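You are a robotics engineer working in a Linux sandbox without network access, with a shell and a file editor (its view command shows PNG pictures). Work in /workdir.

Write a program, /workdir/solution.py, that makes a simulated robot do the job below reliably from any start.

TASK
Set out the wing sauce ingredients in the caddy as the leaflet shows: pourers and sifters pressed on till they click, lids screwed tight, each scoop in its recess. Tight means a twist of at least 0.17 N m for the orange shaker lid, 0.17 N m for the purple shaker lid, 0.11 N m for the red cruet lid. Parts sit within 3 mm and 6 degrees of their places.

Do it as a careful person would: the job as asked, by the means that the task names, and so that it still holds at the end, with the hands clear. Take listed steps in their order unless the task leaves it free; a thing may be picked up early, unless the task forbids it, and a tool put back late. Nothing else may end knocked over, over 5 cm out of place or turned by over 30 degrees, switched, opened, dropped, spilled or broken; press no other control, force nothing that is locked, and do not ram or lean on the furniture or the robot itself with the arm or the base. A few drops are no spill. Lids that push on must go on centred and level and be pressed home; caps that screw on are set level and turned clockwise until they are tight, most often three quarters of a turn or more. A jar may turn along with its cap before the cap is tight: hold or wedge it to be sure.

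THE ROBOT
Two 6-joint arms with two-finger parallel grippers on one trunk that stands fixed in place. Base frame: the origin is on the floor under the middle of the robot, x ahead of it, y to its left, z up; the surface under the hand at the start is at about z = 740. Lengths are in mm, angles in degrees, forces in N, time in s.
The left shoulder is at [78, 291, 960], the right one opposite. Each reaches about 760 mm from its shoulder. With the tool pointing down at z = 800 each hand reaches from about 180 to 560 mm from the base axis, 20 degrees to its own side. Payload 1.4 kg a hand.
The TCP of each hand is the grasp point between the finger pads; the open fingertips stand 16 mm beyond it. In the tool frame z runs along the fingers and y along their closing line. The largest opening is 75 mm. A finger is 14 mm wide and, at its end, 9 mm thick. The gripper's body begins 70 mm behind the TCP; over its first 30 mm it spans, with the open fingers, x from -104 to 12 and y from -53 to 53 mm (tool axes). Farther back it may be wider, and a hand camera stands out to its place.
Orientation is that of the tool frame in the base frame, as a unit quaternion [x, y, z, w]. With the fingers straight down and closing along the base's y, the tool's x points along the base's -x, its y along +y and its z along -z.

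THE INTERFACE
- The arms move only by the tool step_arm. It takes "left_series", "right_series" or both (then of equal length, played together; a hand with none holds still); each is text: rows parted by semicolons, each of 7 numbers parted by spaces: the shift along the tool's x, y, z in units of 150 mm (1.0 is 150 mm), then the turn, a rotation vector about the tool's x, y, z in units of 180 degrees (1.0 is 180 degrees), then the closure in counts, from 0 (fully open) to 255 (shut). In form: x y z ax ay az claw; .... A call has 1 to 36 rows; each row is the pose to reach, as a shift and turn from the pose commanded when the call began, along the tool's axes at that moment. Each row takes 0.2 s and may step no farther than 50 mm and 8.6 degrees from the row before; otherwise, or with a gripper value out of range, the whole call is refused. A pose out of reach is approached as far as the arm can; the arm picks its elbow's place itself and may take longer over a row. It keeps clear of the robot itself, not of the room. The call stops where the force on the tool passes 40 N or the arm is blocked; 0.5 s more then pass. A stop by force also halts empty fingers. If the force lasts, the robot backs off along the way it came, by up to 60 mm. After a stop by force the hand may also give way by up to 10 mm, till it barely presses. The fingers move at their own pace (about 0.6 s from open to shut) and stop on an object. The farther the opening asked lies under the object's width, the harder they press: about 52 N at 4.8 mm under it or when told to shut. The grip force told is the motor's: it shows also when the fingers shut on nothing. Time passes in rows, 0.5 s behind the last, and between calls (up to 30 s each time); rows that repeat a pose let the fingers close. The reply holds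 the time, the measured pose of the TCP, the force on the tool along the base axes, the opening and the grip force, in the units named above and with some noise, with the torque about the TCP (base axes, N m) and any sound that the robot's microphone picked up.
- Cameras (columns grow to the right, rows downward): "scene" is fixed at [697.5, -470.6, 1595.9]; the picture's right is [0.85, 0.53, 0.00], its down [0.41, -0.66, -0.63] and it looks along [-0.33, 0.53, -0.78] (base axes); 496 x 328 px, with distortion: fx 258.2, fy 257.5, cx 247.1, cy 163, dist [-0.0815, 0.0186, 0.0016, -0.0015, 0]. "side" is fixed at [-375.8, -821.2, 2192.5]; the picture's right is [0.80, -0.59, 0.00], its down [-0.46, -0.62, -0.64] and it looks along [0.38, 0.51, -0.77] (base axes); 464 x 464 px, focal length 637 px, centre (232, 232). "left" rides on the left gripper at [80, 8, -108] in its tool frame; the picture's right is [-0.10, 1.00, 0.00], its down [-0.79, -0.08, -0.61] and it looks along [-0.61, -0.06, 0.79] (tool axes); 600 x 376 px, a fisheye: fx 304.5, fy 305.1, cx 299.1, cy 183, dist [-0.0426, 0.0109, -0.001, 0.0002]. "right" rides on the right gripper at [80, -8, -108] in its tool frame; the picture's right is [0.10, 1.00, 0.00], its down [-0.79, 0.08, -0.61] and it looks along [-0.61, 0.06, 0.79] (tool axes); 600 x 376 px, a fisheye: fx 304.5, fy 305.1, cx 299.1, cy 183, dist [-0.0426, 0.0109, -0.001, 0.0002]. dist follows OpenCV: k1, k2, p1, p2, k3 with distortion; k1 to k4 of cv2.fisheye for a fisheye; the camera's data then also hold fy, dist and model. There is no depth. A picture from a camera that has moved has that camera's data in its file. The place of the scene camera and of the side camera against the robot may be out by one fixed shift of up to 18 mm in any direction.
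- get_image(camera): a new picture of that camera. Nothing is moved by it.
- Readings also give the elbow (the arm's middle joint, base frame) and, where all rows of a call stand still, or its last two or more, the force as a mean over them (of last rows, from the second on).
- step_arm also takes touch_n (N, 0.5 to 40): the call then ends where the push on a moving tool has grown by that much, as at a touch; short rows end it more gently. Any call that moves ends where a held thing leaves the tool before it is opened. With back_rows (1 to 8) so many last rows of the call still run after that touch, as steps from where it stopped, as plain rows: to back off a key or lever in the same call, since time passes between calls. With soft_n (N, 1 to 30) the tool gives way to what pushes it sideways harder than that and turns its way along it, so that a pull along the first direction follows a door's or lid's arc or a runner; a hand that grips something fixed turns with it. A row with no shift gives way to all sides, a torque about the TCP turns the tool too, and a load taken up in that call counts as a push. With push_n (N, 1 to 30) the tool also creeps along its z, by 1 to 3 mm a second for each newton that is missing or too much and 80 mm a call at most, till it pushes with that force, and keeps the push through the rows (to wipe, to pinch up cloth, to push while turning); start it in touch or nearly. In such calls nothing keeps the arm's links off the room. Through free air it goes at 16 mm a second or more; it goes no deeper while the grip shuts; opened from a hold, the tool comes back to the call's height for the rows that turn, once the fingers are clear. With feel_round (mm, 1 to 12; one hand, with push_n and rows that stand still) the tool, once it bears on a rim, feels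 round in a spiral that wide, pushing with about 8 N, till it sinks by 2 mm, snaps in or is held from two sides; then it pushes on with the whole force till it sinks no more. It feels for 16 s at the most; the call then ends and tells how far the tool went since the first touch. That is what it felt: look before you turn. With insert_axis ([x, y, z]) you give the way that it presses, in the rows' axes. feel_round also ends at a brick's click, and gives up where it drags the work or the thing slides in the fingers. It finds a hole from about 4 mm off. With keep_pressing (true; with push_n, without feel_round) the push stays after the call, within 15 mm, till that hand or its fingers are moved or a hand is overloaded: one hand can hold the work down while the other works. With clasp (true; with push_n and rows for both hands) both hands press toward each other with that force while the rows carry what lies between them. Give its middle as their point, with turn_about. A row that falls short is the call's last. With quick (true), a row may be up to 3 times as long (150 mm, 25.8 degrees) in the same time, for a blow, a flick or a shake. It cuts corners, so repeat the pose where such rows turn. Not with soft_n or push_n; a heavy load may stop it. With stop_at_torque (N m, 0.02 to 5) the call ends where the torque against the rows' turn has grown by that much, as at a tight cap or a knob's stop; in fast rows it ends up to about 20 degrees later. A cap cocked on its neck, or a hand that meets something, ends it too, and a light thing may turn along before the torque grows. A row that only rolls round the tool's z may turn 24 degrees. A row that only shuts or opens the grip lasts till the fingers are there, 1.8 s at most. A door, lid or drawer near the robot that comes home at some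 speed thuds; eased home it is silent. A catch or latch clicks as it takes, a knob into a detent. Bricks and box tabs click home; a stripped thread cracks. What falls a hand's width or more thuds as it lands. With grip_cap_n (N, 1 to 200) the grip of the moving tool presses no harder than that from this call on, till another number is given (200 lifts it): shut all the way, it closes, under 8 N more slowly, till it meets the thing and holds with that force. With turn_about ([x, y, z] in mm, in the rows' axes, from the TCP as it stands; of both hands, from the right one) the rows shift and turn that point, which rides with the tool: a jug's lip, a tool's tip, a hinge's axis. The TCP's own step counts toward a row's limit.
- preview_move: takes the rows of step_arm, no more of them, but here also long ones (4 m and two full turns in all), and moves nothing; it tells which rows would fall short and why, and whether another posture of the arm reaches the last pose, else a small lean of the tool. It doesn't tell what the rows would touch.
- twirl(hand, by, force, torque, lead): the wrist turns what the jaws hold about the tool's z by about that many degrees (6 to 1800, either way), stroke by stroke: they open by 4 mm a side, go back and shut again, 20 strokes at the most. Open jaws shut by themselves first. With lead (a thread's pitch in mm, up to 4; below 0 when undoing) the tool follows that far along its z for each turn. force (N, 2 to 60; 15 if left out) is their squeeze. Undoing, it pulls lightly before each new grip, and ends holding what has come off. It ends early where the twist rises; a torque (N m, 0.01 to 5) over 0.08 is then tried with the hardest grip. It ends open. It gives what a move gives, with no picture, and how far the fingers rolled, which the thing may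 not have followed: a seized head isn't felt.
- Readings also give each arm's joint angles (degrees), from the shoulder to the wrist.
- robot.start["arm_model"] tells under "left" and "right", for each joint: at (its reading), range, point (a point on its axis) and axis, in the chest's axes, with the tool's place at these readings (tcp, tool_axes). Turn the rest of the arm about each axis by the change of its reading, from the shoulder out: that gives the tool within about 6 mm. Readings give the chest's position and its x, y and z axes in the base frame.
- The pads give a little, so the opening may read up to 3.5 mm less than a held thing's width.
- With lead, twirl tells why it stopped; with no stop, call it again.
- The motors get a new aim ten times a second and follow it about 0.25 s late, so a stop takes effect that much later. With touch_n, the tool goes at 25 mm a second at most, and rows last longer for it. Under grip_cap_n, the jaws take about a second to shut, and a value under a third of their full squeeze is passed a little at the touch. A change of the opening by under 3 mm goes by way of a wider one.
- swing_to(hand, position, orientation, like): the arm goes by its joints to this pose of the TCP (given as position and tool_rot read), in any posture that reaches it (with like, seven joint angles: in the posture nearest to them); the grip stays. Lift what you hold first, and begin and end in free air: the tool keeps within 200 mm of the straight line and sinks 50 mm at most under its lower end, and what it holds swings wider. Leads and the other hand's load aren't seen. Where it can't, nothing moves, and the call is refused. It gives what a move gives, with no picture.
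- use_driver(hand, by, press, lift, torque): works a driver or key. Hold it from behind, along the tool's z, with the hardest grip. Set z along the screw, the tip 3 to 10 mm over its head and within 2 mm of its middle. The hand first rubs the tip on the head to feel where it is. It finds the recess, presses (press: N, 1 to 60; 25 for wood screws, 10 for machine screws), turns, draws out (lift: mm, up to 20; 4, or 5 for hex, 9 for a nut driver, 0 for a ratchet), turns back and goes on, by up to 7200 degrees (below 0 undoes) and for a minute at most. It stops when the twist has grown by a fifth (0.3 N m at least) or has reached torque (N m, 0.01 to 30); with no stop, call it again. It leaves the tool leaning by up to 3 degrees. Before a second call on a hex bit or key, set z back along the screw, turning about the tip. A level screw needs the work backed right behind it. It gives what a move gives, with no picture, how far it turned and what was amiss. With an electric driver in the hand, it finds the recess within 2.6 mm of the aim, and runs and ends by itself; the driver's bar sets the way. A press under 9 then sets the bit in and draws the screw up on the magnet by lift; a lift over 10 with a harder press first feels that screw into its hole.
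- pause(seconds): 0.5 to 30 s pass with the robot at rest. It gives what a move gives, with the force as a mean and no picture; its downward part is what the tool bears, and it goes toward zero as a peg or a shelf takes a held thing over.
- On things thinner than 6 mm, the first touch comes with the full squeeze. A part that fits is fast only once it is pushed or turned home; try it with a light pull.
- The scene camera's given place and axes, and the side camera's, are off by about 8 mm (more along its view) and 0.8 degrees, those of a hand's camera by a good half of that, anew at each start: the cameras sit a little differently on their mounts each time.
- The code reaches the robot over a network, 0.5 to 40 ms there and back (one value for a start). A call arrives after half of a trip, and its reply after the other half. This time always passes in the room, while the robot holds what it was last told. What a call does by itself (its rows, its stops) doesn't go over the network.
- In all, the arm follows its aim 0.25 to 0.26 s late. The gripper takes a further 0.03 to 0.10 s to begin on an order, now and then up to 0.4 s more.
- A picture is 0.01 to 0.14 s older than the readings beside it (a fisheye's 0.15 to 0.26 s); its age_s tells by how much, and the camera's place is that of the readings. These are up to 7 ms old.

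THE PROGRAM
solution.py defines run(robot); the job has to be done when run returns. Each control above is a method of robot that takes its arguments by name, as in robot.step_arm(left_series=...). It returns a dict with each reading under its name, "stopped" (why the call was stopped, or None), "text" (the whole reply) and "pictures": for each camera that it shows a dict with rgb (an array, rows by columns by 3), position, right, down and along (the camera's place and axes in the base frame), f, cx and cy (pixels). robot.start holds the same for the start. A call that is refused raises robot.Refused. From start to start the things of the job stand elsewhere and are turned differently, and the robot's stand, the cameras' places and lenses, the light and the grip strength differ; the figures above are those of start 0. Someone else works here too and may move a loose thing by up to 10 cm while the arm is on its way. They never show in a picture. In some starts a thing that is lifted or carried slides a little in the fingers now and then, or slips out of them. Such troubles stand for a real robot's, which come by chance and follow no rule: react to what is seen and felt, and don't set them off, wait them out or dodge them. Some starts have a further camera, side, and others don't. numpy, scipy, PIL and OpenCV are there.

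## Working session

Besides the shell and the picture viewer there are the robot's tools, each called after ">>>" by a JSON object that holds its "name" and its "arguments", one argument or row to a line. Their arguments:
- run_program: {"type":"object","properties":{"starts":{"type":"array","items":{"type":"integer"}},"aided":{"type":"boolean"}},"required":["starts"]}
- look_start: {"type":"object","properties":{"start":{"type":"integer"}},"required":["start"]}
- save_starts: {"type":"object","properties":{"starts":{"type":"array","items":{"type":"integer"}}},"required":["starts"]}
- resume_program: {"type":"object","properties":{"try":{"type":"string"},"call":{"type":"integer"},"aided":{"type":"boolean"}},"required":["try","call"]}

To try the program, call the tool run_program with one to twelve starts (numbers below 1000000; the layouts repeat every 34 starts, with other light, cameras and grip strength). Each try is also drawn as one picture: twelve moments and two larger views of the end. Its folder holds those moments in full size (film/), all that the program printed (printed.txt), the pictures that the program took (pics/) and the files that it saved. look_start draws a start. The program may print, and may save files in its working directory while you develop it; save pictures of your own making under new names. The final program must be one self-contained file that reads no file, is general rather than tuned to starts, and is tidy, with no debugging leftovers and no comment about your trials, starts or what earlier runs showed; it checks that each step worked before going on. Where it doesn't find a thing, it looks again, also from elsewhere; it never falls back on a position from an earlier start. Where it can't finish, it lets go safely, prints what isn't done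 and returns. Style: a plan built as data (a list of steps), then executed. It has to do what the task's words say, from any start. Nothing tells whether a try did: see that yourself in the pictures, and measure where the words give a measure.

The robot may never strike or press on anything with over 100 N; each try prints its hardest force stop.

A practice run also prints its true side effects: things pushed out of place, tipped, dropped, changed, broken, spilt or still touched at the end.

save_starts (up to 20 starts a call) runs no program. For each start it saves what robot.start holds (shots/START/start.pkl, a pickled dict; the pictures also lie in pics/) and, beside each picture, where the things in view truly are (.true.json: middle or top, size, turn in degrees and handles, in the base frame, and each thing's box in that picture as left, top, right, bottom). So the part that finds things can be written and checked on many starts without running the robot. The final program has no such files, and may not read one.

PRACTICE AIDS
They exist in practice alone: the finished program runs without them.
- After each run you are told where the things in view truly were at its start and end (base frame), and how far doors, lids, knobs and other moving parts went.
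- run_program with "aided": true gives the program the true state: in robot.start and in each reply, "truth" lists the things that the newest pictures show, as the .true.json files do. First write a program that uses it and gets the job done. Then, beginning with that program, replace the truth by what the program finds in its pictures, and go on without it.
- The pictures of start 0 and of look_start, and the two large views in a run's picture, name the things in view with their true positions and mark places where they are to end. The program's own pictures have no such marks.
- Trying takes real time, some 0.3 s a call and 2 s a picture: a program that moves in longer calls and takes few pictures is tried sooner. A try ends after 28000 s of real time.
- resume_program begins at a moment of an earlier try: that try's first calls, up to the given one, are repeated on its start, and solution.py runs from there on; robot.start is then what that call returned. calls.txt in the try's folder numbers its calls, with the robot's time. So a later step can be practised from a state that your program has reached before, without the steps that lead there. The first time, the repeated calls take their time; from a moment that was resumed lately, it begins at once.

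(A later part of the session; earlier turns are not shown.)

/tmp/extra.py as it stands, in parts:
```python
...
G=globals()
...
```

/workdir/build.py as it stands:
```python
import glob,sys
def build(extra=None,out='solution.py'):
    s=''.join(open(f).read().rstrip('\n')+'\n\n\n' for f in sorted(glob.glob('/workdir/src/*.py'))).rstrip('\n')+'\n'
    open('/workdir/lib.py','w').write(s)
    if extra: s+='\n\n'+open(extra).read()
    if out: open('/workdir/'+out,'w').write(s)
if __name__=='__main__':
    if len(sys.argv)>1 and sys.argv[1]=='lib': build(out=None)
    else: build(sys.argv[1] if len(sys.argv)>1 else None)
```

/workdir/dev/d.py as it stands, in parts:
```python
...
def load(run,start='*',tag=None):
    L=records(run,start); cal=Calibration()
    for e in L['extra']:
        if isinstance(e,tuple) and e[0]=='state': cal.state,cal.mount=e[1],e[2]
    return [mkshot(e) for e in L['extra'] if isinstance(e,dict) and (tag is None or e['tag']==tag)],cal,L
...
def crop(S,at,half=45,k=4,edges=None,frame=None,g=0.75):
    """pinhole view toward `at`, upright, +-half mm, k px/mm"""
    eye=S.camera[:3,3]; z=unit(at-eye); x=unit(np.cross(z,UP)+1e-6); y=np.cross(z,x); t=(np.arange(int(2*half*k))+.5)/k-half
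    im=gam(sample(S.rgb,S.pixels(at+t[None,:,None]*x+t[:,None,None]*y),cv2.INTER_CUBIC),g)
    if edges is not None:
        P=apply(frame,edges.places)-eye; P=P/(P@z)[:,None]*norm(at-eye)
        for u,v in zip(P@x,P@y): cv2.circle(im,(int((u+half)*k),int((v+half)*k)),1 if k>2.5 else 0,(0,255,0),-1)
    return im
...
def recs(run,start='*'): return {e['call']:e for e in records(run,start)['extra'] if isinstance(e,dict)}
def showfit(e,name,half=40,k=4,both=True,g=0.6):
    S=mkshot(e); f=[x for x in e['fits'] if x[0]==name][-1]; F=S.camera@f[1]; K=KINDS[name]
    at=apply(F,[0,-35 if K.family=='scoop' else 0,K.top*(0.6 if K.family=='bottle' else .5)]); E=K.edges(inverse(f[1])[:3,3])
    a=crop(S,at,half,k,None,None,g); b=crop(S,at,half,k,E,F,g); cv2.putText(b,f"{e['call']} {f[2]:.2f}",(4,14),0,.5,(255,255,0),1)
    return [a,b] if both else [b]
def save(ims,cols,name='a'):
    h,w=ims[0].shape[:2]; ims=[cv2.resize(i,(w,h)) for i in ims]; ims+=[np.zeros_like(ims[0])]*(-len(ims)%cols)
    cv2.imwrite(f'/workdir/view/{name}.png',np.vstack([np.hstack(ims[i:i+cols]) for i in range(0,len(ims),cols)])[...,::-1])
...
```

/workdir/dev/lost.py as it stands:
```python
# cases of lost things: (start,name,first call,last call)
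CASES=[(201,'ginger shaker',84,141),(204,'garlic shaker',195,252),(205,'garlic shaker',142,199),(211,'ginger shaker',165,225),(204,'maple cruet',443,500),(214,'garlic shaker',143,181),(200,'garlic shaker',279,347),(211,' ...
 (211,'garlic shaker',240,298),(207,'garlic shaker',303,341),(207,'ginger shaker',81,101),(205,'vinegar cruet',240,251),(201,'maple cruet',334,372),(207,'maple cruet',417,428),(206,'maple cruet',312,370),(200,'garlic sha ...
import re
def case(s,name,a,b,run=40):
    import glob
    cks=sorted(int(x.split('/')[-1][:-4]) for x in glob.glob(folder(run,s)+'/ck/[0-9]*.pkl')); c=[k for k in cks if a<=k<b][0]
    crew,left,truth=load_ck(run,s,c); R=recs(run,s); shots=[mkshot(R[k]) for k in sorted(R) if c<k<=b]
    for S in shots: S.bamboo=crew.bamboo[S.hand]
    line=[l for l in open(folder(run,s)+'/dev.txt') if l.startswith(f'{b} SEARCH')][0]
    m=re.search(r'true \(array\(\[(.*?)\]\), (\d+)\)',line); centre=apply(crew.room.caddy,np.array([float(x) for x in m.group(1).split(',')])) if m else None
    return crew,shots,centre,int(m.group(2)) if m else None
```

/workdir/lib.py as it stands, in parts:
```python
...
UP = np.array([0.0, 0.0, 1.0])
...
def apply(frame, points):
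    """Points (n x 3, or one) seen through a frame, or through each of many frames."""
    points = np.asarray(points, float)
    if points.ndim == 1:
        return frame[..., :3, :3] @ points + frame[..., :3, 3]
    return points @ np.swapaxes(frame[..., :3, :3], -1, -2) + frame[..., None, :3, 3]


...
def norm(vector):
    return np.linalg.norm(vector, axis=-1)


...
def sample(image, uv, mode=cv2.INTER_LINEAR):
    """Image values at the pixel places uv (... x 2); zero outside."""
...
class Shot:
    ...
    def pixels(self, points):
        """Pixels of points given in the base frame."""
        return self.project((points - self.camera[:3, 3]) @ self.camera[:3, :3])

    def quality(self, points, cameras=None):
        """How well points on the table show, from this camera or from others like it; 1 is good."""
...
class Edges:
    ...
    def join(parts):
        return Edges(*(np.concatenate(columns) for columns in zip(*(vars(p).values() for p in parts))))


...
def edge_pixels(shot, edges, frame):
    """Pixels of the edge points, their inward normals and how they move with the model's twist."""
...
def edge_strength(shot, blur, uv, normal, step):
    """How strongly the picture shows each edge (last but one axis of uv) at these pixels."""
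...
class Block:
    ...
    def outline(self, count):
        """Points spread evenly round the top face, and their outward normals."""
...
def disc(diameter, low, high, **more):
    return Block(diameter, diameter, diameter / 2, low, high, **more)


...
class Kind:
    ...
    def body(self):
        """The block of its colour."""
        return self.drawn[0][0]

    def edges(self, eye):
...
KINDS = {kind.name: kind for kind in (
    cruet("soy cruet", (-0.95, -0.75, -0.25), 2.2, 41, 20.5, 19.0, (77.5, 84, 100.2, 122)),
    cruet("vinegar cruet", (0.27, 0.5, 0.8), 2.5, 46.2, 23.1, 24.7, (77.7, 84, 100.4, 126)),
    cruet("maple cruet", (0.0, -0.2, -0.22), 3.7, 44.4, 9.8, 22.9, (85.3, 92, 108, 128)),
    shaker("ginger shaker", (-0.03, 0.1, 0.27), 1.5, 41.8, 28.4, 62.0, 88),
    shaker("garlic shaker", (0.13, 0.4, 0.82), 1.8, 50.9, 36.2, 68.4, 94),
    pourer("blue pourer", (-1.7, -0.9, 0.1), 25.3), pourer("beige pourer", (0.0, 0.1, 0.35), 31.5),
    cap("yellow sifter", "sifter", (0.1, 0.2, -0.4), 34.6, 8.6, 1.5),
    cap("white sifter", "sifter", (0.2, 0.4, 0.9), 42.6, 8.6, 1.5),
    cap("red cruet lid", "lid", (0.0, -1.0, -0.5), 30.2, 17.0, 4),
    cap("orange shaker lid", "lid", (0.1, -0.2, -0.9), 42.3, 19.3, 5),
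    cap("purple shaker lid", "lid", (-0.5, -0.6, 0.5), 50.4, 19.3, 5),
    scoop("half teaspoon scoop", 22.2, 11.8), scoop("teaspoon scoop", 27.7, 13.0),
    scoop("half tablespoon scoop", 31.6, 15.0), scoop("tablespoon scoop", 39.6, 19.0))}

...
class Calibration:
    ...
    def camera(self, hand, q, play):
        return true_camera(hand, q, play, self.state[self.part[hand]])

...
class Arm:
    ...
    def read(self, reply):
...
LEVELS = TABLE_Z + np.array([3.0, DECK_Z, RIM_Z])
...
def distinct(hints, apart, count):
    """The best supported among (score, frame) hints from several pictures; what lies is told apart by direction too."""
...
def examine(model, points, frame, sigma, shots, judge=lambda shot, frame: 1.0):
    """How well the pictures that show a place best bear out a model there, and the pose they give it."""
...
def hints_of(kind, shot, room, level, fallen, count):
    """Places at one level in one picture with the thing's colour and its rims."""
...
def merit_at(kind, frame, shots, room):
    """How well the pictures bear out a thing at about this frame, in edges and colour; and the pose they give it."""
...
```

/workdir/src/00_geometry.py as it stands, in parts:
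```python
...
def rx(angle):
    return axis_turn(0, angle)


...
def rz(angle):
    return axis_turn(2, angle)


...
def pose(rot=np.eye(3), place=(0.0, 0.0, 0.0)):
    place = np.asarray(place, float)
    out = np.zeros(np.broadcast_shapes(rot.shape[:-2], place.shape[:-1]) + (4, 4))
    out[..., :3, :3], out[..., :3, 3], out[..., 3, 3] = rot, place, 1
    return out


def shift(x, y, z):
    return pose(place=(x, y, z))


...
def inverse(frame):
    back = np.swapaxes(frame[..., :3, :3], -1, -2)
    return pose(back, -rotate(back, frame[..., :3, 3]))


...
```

```bash
cd /workdir && sed -n 1,75p src/02_shapes.py; grep -nE "^def " src/00_geometry.py | tr '\n' ';'; grep -n "def is_fallen" -A6 src/00_geometry.py; cat > tmp/truepose.py <<'E'
exec(open('/workdir/dev/lost.py').read())
cv2.setNumThreads(1)
import sys
out={}
for s,name,a,b in CASES[int(sys.argv[1])::2]:
    crew,shots,c,tilt=case(s,name,a,b); K=KINDS[name]
    best=sorted(shots,key=lambda S:-S.quality(c[None])[0])[:4]; best=[S for S in best if S.quality(c[None])[0]>.3]; res=[]
    for yaw in range(0,360,8):
        for roll in ((0,22,45,67) if K.period else (0,)):
            F=pose(rz(yaw)@rx(tilt)@rz(roll),c)@shift(0,0,-K.top/2); sc=0
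            for S in best:
                V=inverse(S.camera)@F; E=K.edges(inverse(V)[:3,3]); uv,n,_=edge_pixels(S,E,V); st=edge_strength(S,2.0,uv,n,E.step); sc+=(st/(st+.06))@E.weight/E.weight.sum()
            res.append((sc,yaw,roll,F))
    fin=[]
    for sc,yaw,roll,F in sorted(res,key=lambda r:-r[0])[:8]:
        m,F=examine(K.edges,np.array([[0,0,K.top/2]]),F,np.array([3,3,3,3,3,5 if K.period else .01]),shots); fin.append((m,yaw,roll,F))
    m,yaw,roll,F=max(fin,key=lambda r:r[0]); print(s,name,a,'m %.2f'%m,yaw,roll,tilt,'merit_at %.2f'%merit_at(K,F,shots,crew.room)[0],flush=True); out[s,a]=F
pickle.dump(out,open(f'/workdir/tmp/true{sys.argv[1]}.pkl','wb'))
E
cat py; (python3 -c "
import sys; sys.argv=['',0]
exec(open('/workdir/dev/d.py').read()); exec(open('/workdir/tmp/truepose.py').read())" & python3 -c "
import sys; sys.argv=['',1]
exec(open('/workdir/dev/d.py').read()); exec(open('/workdir/tmp/truepose.py').read())"; wait)
```

```text
# ---------------------------------------------------------------------------- shapes


@dataclass(frozen=True)
class Block:
    """An upright prism with rounded corners; its foot is narrower all round by taper. With a wall, it is hollow."""
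    width: float
    depth: float
    corner: float
    low: float
    high: float
    x: float = 0.0
    y: float = 0.0
    taper: float = 0.0
    wall: float = 0.0

    def distance(self, points):
        """Signed distance of points from the block."""
        height = points[..., 2]
        over_x = np.abs(points[..., 0] - self.x) - self.width / 2 + self.corner
        over_y = np.abs(points[..., 1] - self.y) - self.depth / 2 + self.corner
        side = np.hypot(np.maximum(over_x, 0), np.maximum(over_y, 0)) - self.corner
        side += np.minimum(np.maximum(over_x, over_y), 0)
        if self.taper:
            side += self.taper * np.clip((self.high - height) / (self.high - self.low), 0, 1)
        if self.wall:
            side = np.abs(side + self.wall / 2) - self.wall / 2
        level = np.maximum(self.low - height, height - self.high)
        return np.hypot(np.maximum(side, 0), np.maximum(level, 0)) + np.minimum(np.maximum(side, level), 0)

    def outline(self, count):
        """Points spread evenly round the top face, and their outward normals."""
        a, b = self.width / 2 - self.corner, self.depth / 2 - self.corner
        arc = np.pi / 2 * self.corner + 1e-6
        marks = np.cumsum([0, 2 * b, arc, 2 * a, arc, 2 * b, arc, 2 * a, arc]) + 1e-9 * np.arange(9)
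        way = (np.arange(count) + 0.5) / count * marks[-1]
        angle = np.interp(way, marks, np.pi / 2 * np.array([0, 0, 1, 1, 2, 2, 3, 3, 4]))
        normal = np.stack([np.cos(angle), np.sin(angle), 0 * angle], -1)
        core = np.stack([np.interp(way, marks, a * np.array([1, 1, 1, -1, -1, -1, -1, 1, 1])) + self.x,
                         np.interp(way, marks, b * np.array([-1, 1, 1, 1, 1, -1, -1, -1, -1])) + self.y,
                         np.full(count, self.high)], -1)
        return core + self.corner * normal, normal

    def rim(self, count, step=(0, 0, 0), weight=1.0):
        places, normal = self.outline(count)
        return Edges.of(places, np.cross(UP, normal), -normal, step, weight)

    def foot(self, count, eye, step=(0, 0, 0), weight=1.0):
        """The part of the lower edge that the eye can see."""
        places, normal = self.outline(count)
        places = places - self.taper * normal - (self.high - self.low) * UP
        shown = (self.facing(count, eye) > 0) | (eye[2] < self.low)
        return Edges.of(places, np.cross(UP, normal), -normal, step, weight)[shown]

    def facing(self, count, eye):
        places, normal = self.outline(count)
        return ((eye - places) * (normal - UP * self.taper / (self.high - self.low))).sum(1)

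    def limbs(self, count, eye, step=(0, 0, 0), weight=1.0):
        """The upright edges of the silhouette."""
        places, normal = self.outline(120)
        facing = self.facing(120, eye) > 0
        turning = np.flatnonzero(facing != np.roll(facing, 1))
        down = -self.taper * normal[turning] - (self.high - self.low) * UP
        part = np.linspace(0.12, 0.88, count)[:, None, None]
        return Edges.of((places[turning] + part * down).reshape(-1, 3), np.tile(unit(down), (count, 1)),
                        np.tile(-normal[turning], (count, 1)), step, weight)

    def crosses(self, eye, points, margin=0.0, beyond=False):
        """Whether the block lies between the eye and each point (or on the ray behind it)."""
        way = points - eye
        rise = np.where(np.abs(way[:, 2]) < 1e-6, 1e-6, way[:, 2])
        ends = (np.array([[self.low - margin], [self.high + margin]]) - eye[2]) / rise
        near, far = np.clip(np.sort(ends, 0), *((1, 3) if beyond else (0, 1)))
        part = near + np.linspace(0.02, 0.98, 10)[:, None] * (far - near)
27:def axis_turn(axis, angle):;39:def rx(angle):;43:def ry(angle):;47:def rz(angle):;51:def turn(vector):;57:def turn_vector(rot):;62:def pose(rot=np.eye(3), place=(0.0, 0.0, 0.0)):;69:def shift(x, y, z):;73:def raised(frame, height):;77:def lifted(frame, height):;83:def rotate(rot, vector):;87:def inverse(frame):;92:def apply(frame, points):;100:def twist(frame):;104:def from_twist(six):;109:def norm(vector):;113:def unit(vector):;117:def wrap(angle, period=360.0):;121:def yaw_of(frame):;125:def lean_of(frame):;129:def on_table(frame):;133:def is_fallen(frame):;137:def between(start, end, count):;153:def shoulder(hand):;157:def forward(hand, q):;169:def joints_for(hand, tool):;189:def tool_pose(place, heading, tilt):;194:def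 bearing(hand, place):;199:def nominal_mount(hand):;133:def is_fallen(frame):
134-    return bool(lean_of(frame) > 45)
135-
136-
137-def between(start, end, count):
138-    """Poses on the straight way from start (left out) to end."""
139-    part = np.arange(1, count + 1)[:, None] / count
#!/bin/bash
cd /workdir/dev; export OMP_NUM_THREADS=1 OPENBLAS_NUM_THREADS=1; python3 /workdir/build.py lib; exec python3 -c "from d import *
import sys; exec(sys.stdin.read())"
201 ginger shaker 84 m 0.62 144 45 90 merit_at 0.57
204 garlic shaker 195 m 0.61 88 45 90 merit_at 0.60
211 ginger shaker 165 m 0.62 88 0 122 merit_at 0.59
205 garlic shaker 142 m 0.60 192 0 90 merit_at 0.50
214 garlic shaker 143 m 0.70 0 0 52 merit_at 0.66
204 maple cruet 443 m 0.69 344 0 90 merit_at 0.43
211 vinegar cruet 452 m 0.73 288 0 104 merit_at 0.58
200 garlic shaker 279 m 0.56 208 67 100 merit_at 0.49
207 garlic shaker 303 m 0.61 352 0 90 merit_at 0.56
205 vinegar cruet 240 m 0.68 272 0 90 merit_at 0.65
211 garlic shaker 240 m 0.61 272 0 90 merit_at 0.52
207 maple cruet 417 m 0.59 112 0 90 merit_at 0.58
207 ginger shaker 81 m 0.61 344 67 90 merit_at 0.56
200 garlic shaker 259 m 0.64 208 45 33 merit_at 0.63
201 maple cruet 334 m 0.70 176 0 90 merit_at 0.58
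206 maple cruet 312 m 0.72 304 45 0 merit_at 0.70
```

```bash
cd /workdir && cat >> dev/lost.py <<'E'
def true_poses():
    return {**pickle.load(open('/workdir/tmp/true0.pkl','rb')),**pickle.load(open('/workdir/tmp/true1.pkl','rb'))}
E
./py <<'E'
exec(open('/workdir/dev/lost.py').read()); T=true_poses(); ims=[]
for s,name,a,b in CASES:
    crew,shots,c,tilt=case(s,name,a,b); K=KINDS[name]; F=T[s,a]
    best=sorted(shots,key=lambda S:-S.quality(c[None])[0])[:2]; o=f'{s} {name[:6]} K{K.colour}'
    for S in best:
        if S.quality(c[None])[0]<.3: continue
        for P in (disc(.4*K.body.width,0,16).outline(12)[0], disc(8,0,K.top-9).outline(12)[0]):
            col=np.median(sample(S.rgb,S.pixels(apply(F,P))),0); o+=f' {np.log((col+8)/(S.bamboo+8)).round(2)}'
        o+=' |'
    tr=np.log((np.median(sample(best[0].rgb,best[0].pixels(apply(crew.room.trays[0],disc(100,0,4).outline(12)[0]))),0)+8)/(best[0].bamboo+8))
    print(o, tr.round(2) if tr.min()>-1.5 else '')
    S=best[0]; ims.append(crop(S,c,85,1.8,K.edges(apply(inverse(F),S.camera[:3,3])),F))
save(ims,6)
E
```

```text
201 ginger K(-0.03, 0.1, 0.27) [-0.18 -0.11 -0.04] [-0.23  0.04  0.46] | [0.   0.1  0.21] [-0.24  0.14  0.66] | 
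204 garlic K(0.13, 0.4, 0.82) [-2.82 -2.56 -2.01] [-0.27 -0.08  0.51] | [0.05 0.23 0.61] [0.01 0.25 0.68] | 
205 garlic K(0.13, 0.4, 0.82) [0.18 0.43 0.87] [-0.03  0.34  0.87] | [0.19 0.43 0.87] [0.05 0.42 0.93] | [-0.74 -0.45  0.25]
211 ginger K(-0.03, 0.1, 0.27) [0.07 0.15 0.22] [0.29 0.5  0.9 ] | [0.12 0.2  0.27] [-0.01  0.1   0.34] | 
204 maple  K(0.0, -0.2, -0.22) [-0.06 -0.3  -0.4 ] [-0.09  0.27  0.79] | [-0.07 -0.28 -0.27] [-0.12  0.24  0.76] | [-0.89 -0.64 -0.07]
214 garlic K(0.13, 0.4, 0.82) [0.13 0.37 0.83] [-0.29 -0.07  0.3 ] | [0.35 0.59 1.02] [-0.31 -0.08  0.29] | 
200 garlic K(0.13, 0.4, 0.82) [0.21 0.47 0.94] [0.   0.37 0.85] | [0.25 0.51 0.98] [-0.03  0.34  0.88] | 
211 vinega K(0.27, 0.5, 0.8) [0.11 0.37 0.71] [-2.67 -2.41 -1.81] | [0.45 0.72 1.09] [0.21 0.58 1.15] | 
211 garlic K(0.13, 0.4, 0.82) [0.45 0.71 1.21] [0.11 0.47 1.03] | [0.35 0.61 1.11] [-0.03  0.33  0.87] | 
207 garlic K(0.13, 0.4, 0.82) [0.23 0.48 0.91] [0.19 0.51 1.01] | [0.05 0.3  0.72] [-0.15  0.21  0.72] | 
207 ginger K(-0.03, 0.1, 0.27) [0.11 0.2  0.26] [-0.12  0.26  0.75] | [-0.39 -0.32 -0.22] [-0.15  0.2   0.71] | [-1.31 -1.13 -0.66]
205 vinega K(0.27, 0.5, 0.8) [0.3  0.55 0.87] [0.01 0.37 0.88] | [-0.39 -0.11  0.52]
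201 maple  K(0.0, -0.2, -0.22) [-0.06 -0.29 -0.26] [0.32 0.66 1.23] | [-0.11 -0.35 -0.35] [0.1  0.44 1.  ] | 
207 maple  K(0.0, -0.2, -0.22) [-0.51 -0.72 -0.57] [-0.25  0.04  0.48] | [-0.49 -0.71 -0.62] [-0.24  0.05  0.49] | 
206 maple  K(0.0, -0.2, -0.22) [-0.42 -0.54 -0.44] [-0.12  0.18  0.68] | [-0.8  -0.9  -0.88] [-0.35 -0.02  0.34] | 
200 garlic K(0.13, 0.4, 0.82) [-0.17  0.03  0.43] [-0.58 -0.28  0.26] | [-0.28 -0.08  0.33] [0.28 0.54 1.01] | [-0.45 -0.16  0.49]
```

View /workdir/view/a.png

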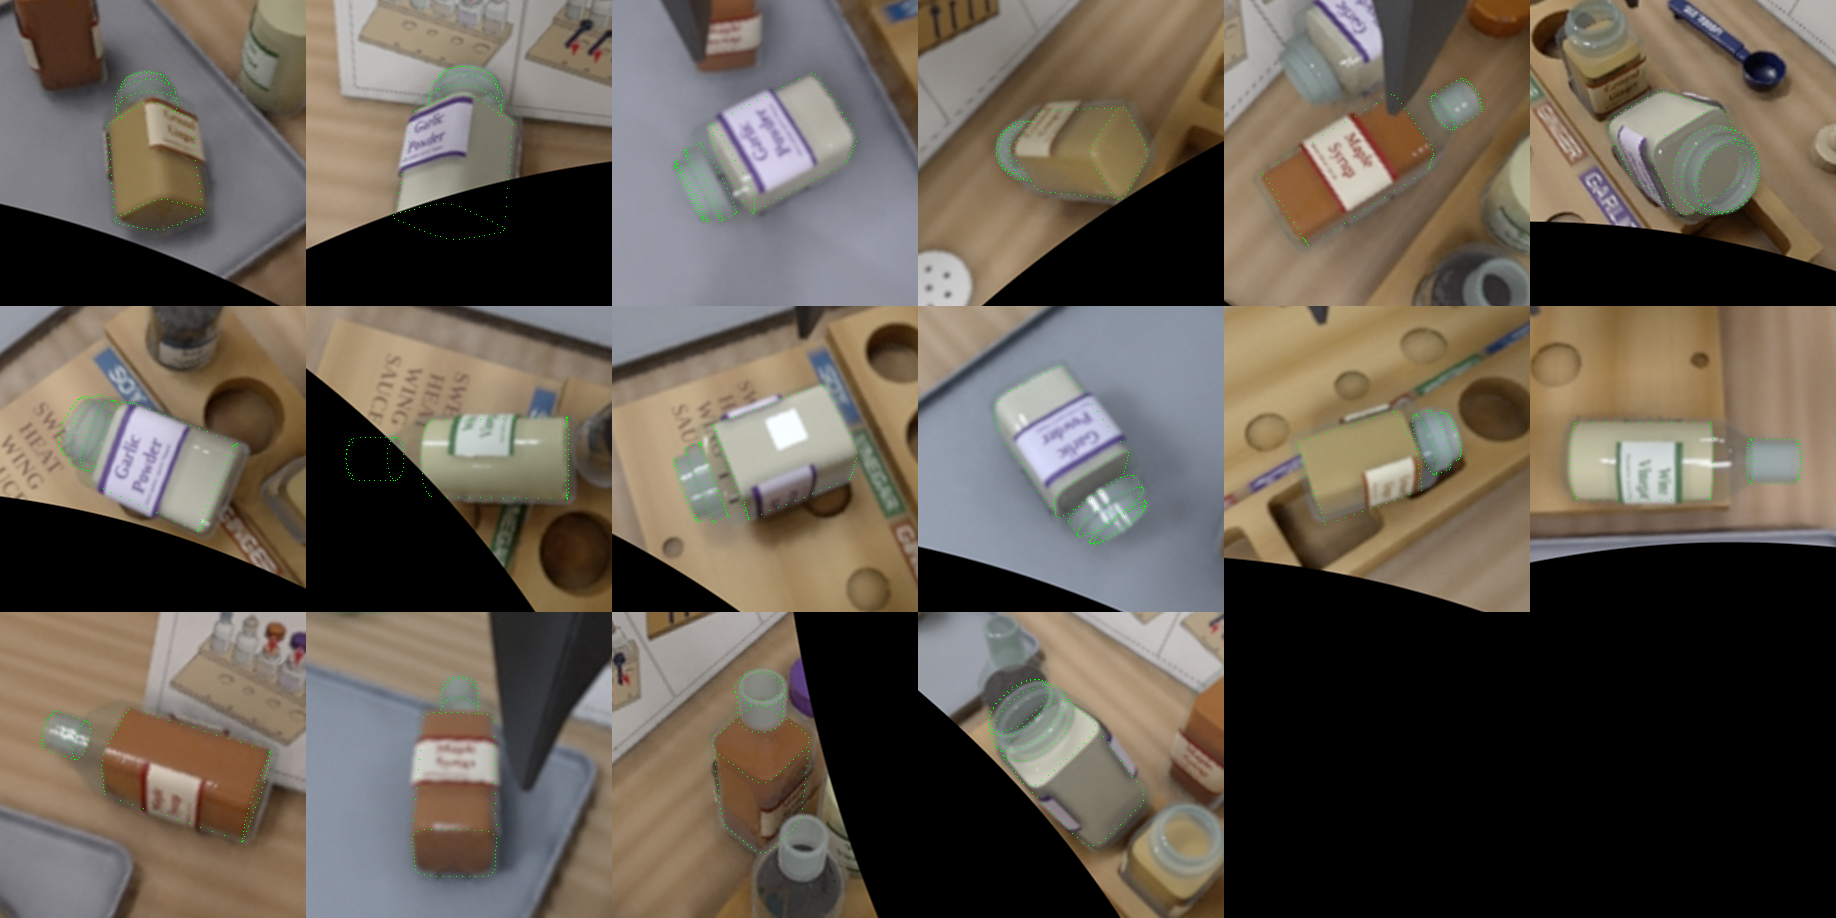

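```bash
cd /workdir && cat > p2 <<'E'
#!/bin/bash
# runs a script on both CPUs; PART is 0 or 1
cd /workdir/dev; export OMP_NUM_THREADS=1 OPENBLAS_NUM_THREADS=1; python3 /workdir/build.py lib; cat > /workdir/tmp/p2.py
for k in 0 1; do python3 -c "from d import *
cv2.setNumThreads(1); PART=$k; exec(open('/workdir/tmp/p2.py').read())" > /workdir/tmp/p2_$k.txt 2>&1 & done; wait; cat /workdir/tmp/p2_[01].txt
E
chmod +x p2; time ./p2 <<'E'
exec(open('/workdir/dev/lost.py').read()); T=true_poses()
for s,name,a,b in CASES[:14][PART::2]:
    crew,shots,c,tilt=case(s,name,a,b); K=KINDS[name]; F=T[s,a]; room=crew.room; o=f'{s} {name[:6]} {tilt}:'
    mid=lambda G: apply(G,K.top/2*UP)
    for lo,hi in ((0,3),(3,6)):
        sh=shots[lo:hi]
        if not sh: continue
        t=time.time(); hints=[h for S in sh for lv in LEVELS for h in hints_of(K,S,room,lv,True,5)]; D=distinct(hints,14,40)
        o+=f' | q{max(S.quality(c[None])[0] for S in sh):.1f} '+' '.join(f'#{i}:{norm((mid(G)-mid(F))[:2]):.0f}mm,{np.degrees(np.arccos(G[:3,2]@F[:3,2])):.0f}d' for i,G in enumerate(D) if norm((mid(G)-mid(F))[:2])<30)[:75]+f' t{time.time()-t:.0f}'
    print(o,flush=True)
E
```

```text
201 ginger 90: | q0.7 #6:21mm,160d #24:19mm,30d #28:27mm,51d t5 | q0.0  t4
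205 garlic 90: | q0.7 #4:26mm,179d #6:22mm,170d #8:27mm,1d t4 | q0.6 #1:25mm,179d #8:18mm,90d t4
204 maple  90: | q0.9 #2:2mm,1d #3:24mm,1d #5:2mm,81d #6:28mm,1d t3 | q0.9 #2:24mm,1d #5:18mm,111d #6:2mm,81d #13:3mm,179d #23:1mm,1d t3
200 garlic 100: | q1.2 #0:20mm,161d #4:29mm,16d #8:10mm,11d #11:5mm,10d #13:12mm,87d #27:19mm,87d t3 | q1.0 #1:19mm,169d #5:12mm,87d #7:15mm,10d #19:10mm,11d t3
211 garlic 90: | q0.8 #4:18mm,93d #6:27mm,93d t5 | q1.0 #0:22mm,177d #8:8mm,87d #32:5mm,177d t4
207 ginger 90: | q0.8 #2:2mm,3d #16:26mm,28d #21:15mm,28d #23:14mm,92d #27:13mm,102d t4 | q1.0 #0:4mm,3d #8:20mm,92d #10:10mm,82d #15:7mm,98d t5
201 maple  90: | q0.3  t3 | q0.5 #2:10mm,13d t4
204 garlic 90: | q0.7 #8:25mm,90d #9:26mm,170d t4 | q0.5 #21:30mm,20d t3
211 ginger 122: | q0.0  t3 | q0.4 #8:10mm,33d #33:14mm,33d t4
214 garlic 52: | q1.0 #1:23mm,91d #2:16mm,143d #13:17mm,38d #27:15mm,143d t4 | q1.0 #0:16mm,143d #1:20mm,38d #25:26mm,91d #32:20mm,89d #33:25mm,59d t3
211 vinega 104: | q1.1 #2:1mm,165d #3:16mm,74d #10:4mm,83d t4 | q1.0 #1:6mm,16d #3:1mm,165d #5:1mm,93d #10:16mm,74d t3
207 garlic 90: | q0.9 #1:17mm,179d #2:17mm,1d #5:20mm,91d #6:6mm,1d #13:6mm,179d t3 | q0.9 #1:20mm,11d #2:14mm,9d #3:3mm,1d #4:24mm,179d t3
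205 vinega 90: | q1.1 #2:8mm,179d #5:22mm,170d #6:20mm,20d #7:2mm,1d t4
207 maple  90: | q0.6 #0:21mm,6d #14:22mm,176d #19:22mm,174d t5
real	0m56.614s
user	1m36.533s
sys	0m5.695s
```

```bash
cd /workdir && ./py <<'E'
exec(open('/workdir/dev/lost.py').read()); ims=[]
for s,name,a,b,guess in ((208,'white sifter',453,464,None),(208,'blue pourer',364,375,None),(208,'orange shaker lid',823,835,None),(216,'blue pourer',250,270,None),(216,'red cruet lid',861,918,(7,-415,12)),(216,'half teaspoon scoop',1122,1133,None),(208,'tablespoon scoop',1075,1133,None)):
    crew,shots,c,tilt=case(s,name,a,b)
    if c is None: c=apply(crew.room.caddy,np.array(guess,float))
    q=[S.quality(c[None])[0] for S in shots]; o=np.argsort(q)[::-1][:3]
    for k in o[:2]:
        im=crop(shots[k],c,70 if 'scoop' in name else 40,4); im=cv2.resize(im,(280,280)); cv2.putText(im,f'{s} {name[:3]} {tilt} #{k}',(3,14),0,.5,(255,255,0),1); ims.append(im)
R=recs(40,208)
for c,e in R.items():
    if 464<c<480 and any(f[0]=='white sifter' for f in e['fits']): ims+=[cv2.resize(showfit(e,'white sifter',35)[0],(280,280))]
crew,shots,c,tilt=case(208,'red cruet lid',751,809)
save(ims,6); save([gam(S.rgb) for S in shots[:6]],3,'b')
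E
```

```text
(no output)
```

View /workdir/view/a.png

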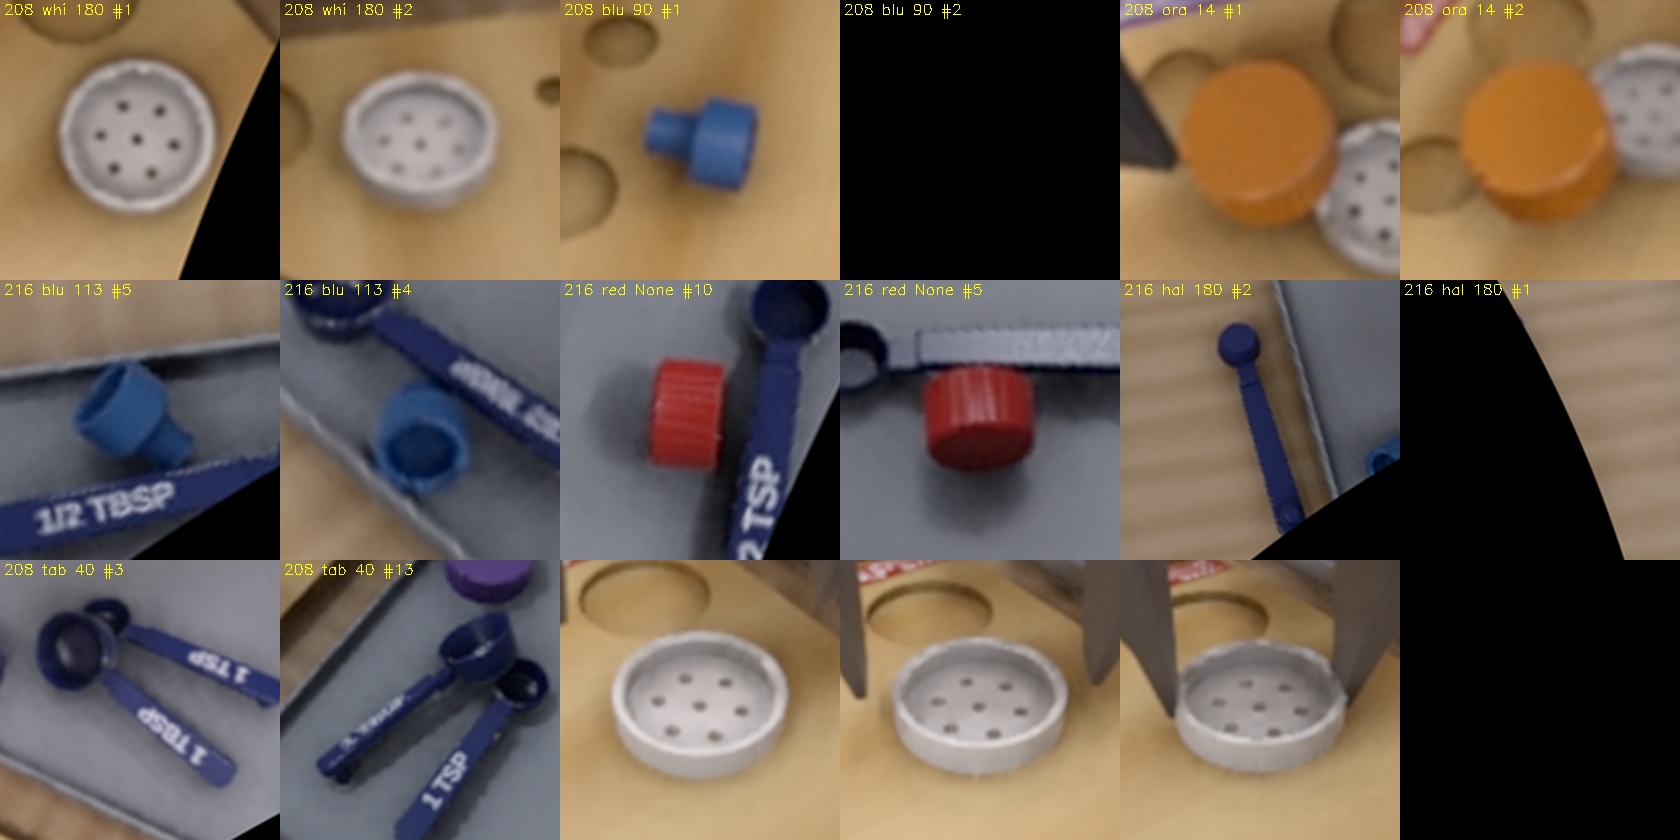

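View /workdir/view/b.png

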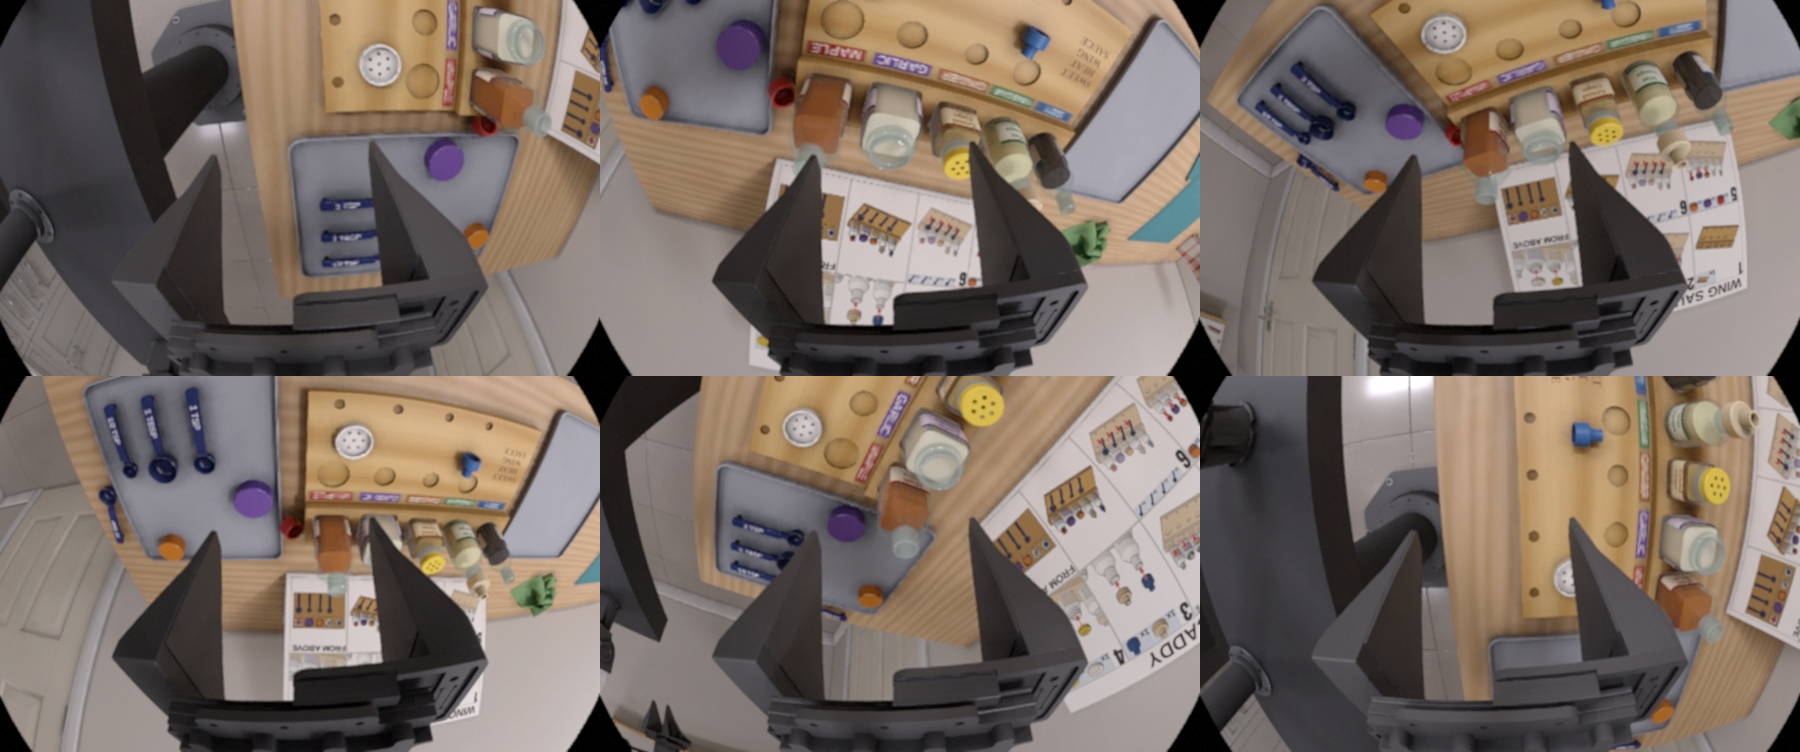

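```bash
cd /workdir && sed -n 20,145p src/00_geometry.py | grep -vE '^\s*$' | head -120; sed -n 1,26p src/00_geometry.py
```

```text
# ---------------------------------------------------------------------------- geometry
TABLE_Z = 740.0
PLATE_X, PLATE_Z = 163.5, 861.0
UP = np.array([0.0, 0.0, 1.0])
def axis_turn(axis, angle):
    """Rotation about x (0), y (1) or z (2); takes arrays of angles too."""
    a = np.radians(angle)
    i, j = (axis + 1) % 3, (axis + 2) % 3
    rot = np.zeros(np.shape(a) + (3, 3))
    rot[..., axis, axis] = 1
    rot[..., i, i] = rot[..., j, j] = np.cos(a)
    rot[..., j, i] = np.sin(a)
    rot[..., i, j] = -np.sin(a)
    return rot
def rx(angle):
    return axis_turn(0, angle)
def ry(angle):
    return axis_turn(1, angle)
def rz(angle):
    return axis_turn(2, angle)
def turn(vector):
    vector = np.asarray(vector, float)
    flat = Rotation.from_rotvec(np.radians(vector.reshape(-1, 3))).as_matrix()
    return flat.reshape(vector.shape[:-1] + (3, 3))
def turn_vector(rot):
    flat = Rotation.from_matrix(rot.reshape(-1, 3, 3)).as_rotvec(degrees=True)
    return flat.reshape(rot.shape[:-2] + (3,))
def pose(rot=np.eye(3), place=(0.0, 0.0, 0.0)):
    place = np.asarray(place, float)
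    out = np.zeros(np.broadcast_shapes(rot.shape[:-2], place.shape[:-1]) + (4, 4))
    out[..., :3, :3], out[..., :3, 3], out[..., 3, 3] = rot, place, 1
    return out
def shift(x, y, z):
    return pose(place=(x, y, z))
def raised(frame, height):
    return shift(0, 0, height) @ frame
def lifted(frame, height):
    """Raised; close to the robot's plate, which overhangs the table, on a slant away from it."""
    slant = np.clip((PLATE_X + 52 - frame[..., 0, 3]) / 100, 0, 0.35)
    return pose(place=height * (UP + slant[..., None] * [1, 0, 0])) @ frame
def rotate(rot, vector):
    return (rot @ np.asarray(vector, float)[..., None])[..., 0]
def inverse(frame):
    back = np.swapaxes(frame[..., :3, :3], -1, -2)
    return pose(back, -rotate(back, frame[..., :3, 3]))
def apply(frame, points):
    """Points (n x 3, or one) seen through a frame, or through each of many frames."""
    points = np.asarray(points, float)
    if points.ndim == 1:
        return frame[..., :3, :3] @ points + frame[..., :3, 3]
    return points @ np.swapaxes(frame[..., :3, :3], -1, -2) + frame[..., None, :3, 3]
def twist(frame):
    return np.concatenate([frame[..., :3, 3], turn_vector(frame[..., :3, :3])], -1)
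def from_twist(six):
    six = np.asarray(six, float)
    return pose(turn(six[..., 3:]), six[..., :3])
def norm(vector):
    return np.linalg.norm(vector, axis=-1)
def unit(vector):
    return vector / (norm(vector)[..., None] + 1e-12)
def wrap(angle, period=360.0):
    return (angle + period / 2) % period - period / 2
def yaw_of(frame):
    return np.degrees(np.arctan2(frame[..., 1, 0] - frame[..., 0, 1], frame[..., 0, 0] + frame[..., 1, 1]))
def lean_of(frame):
    return np.degrees(np.arccos(np.clip(frame[..., 2, 2], -1, 1)))
def on_table(frame):
    return pose(rz(yaw_of(frame)), [*frame[:2, 3], TABLE_Z])
def is_fallen(frame):
    return bool(lean_of(frame) > 45)
def between(start, end, count):
    """Poses on the straight way from start (left out) to end."""
    part = np.arange(1, count + 1)[:, None] / count
    swing = turn_vector(start[:3, :3].T @ end[:3, :3])
    return pose(start[:3, :3] @ turn(part * swing), start[:3, 3] + part * (end[:3, 3] - start[:3, 3]))
# ---------------------------------------------------------------------------- kinematics
"""Sets out the wing sauce caddy as its leaflet shows.

Both arms are first calibrated against the caddy with their hand cameras. Every thing is then
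found in the pictures by fitting a model of its edges, and the steps of PLAN are carried out,
each one checked and tried again where it did not work. Lengths are in mm, angles in degrees.
"""
from contextlib import suppress
from copy import copy
from dataclasses import dataclass, replace
from functools import lru_cache, partial

import cv2
import numpy as np
from numpy.lib.stride_tricks import sliding_window_view
from scipy.fft import fft2, ifft2, next_fast_len
from scipy.optimize import linear_sum_assignment
from scipy.sparse.csgraph import dijkstra
from scipy.spatial.transform import Rotation

# ---------------------------------------------------------------------------- geometry

TABLE_Z = 740.0
PLATE_X, PLATE_Z = 163.5, 861.0
UP = np.array([0.0, 0.0, 1.0])
```

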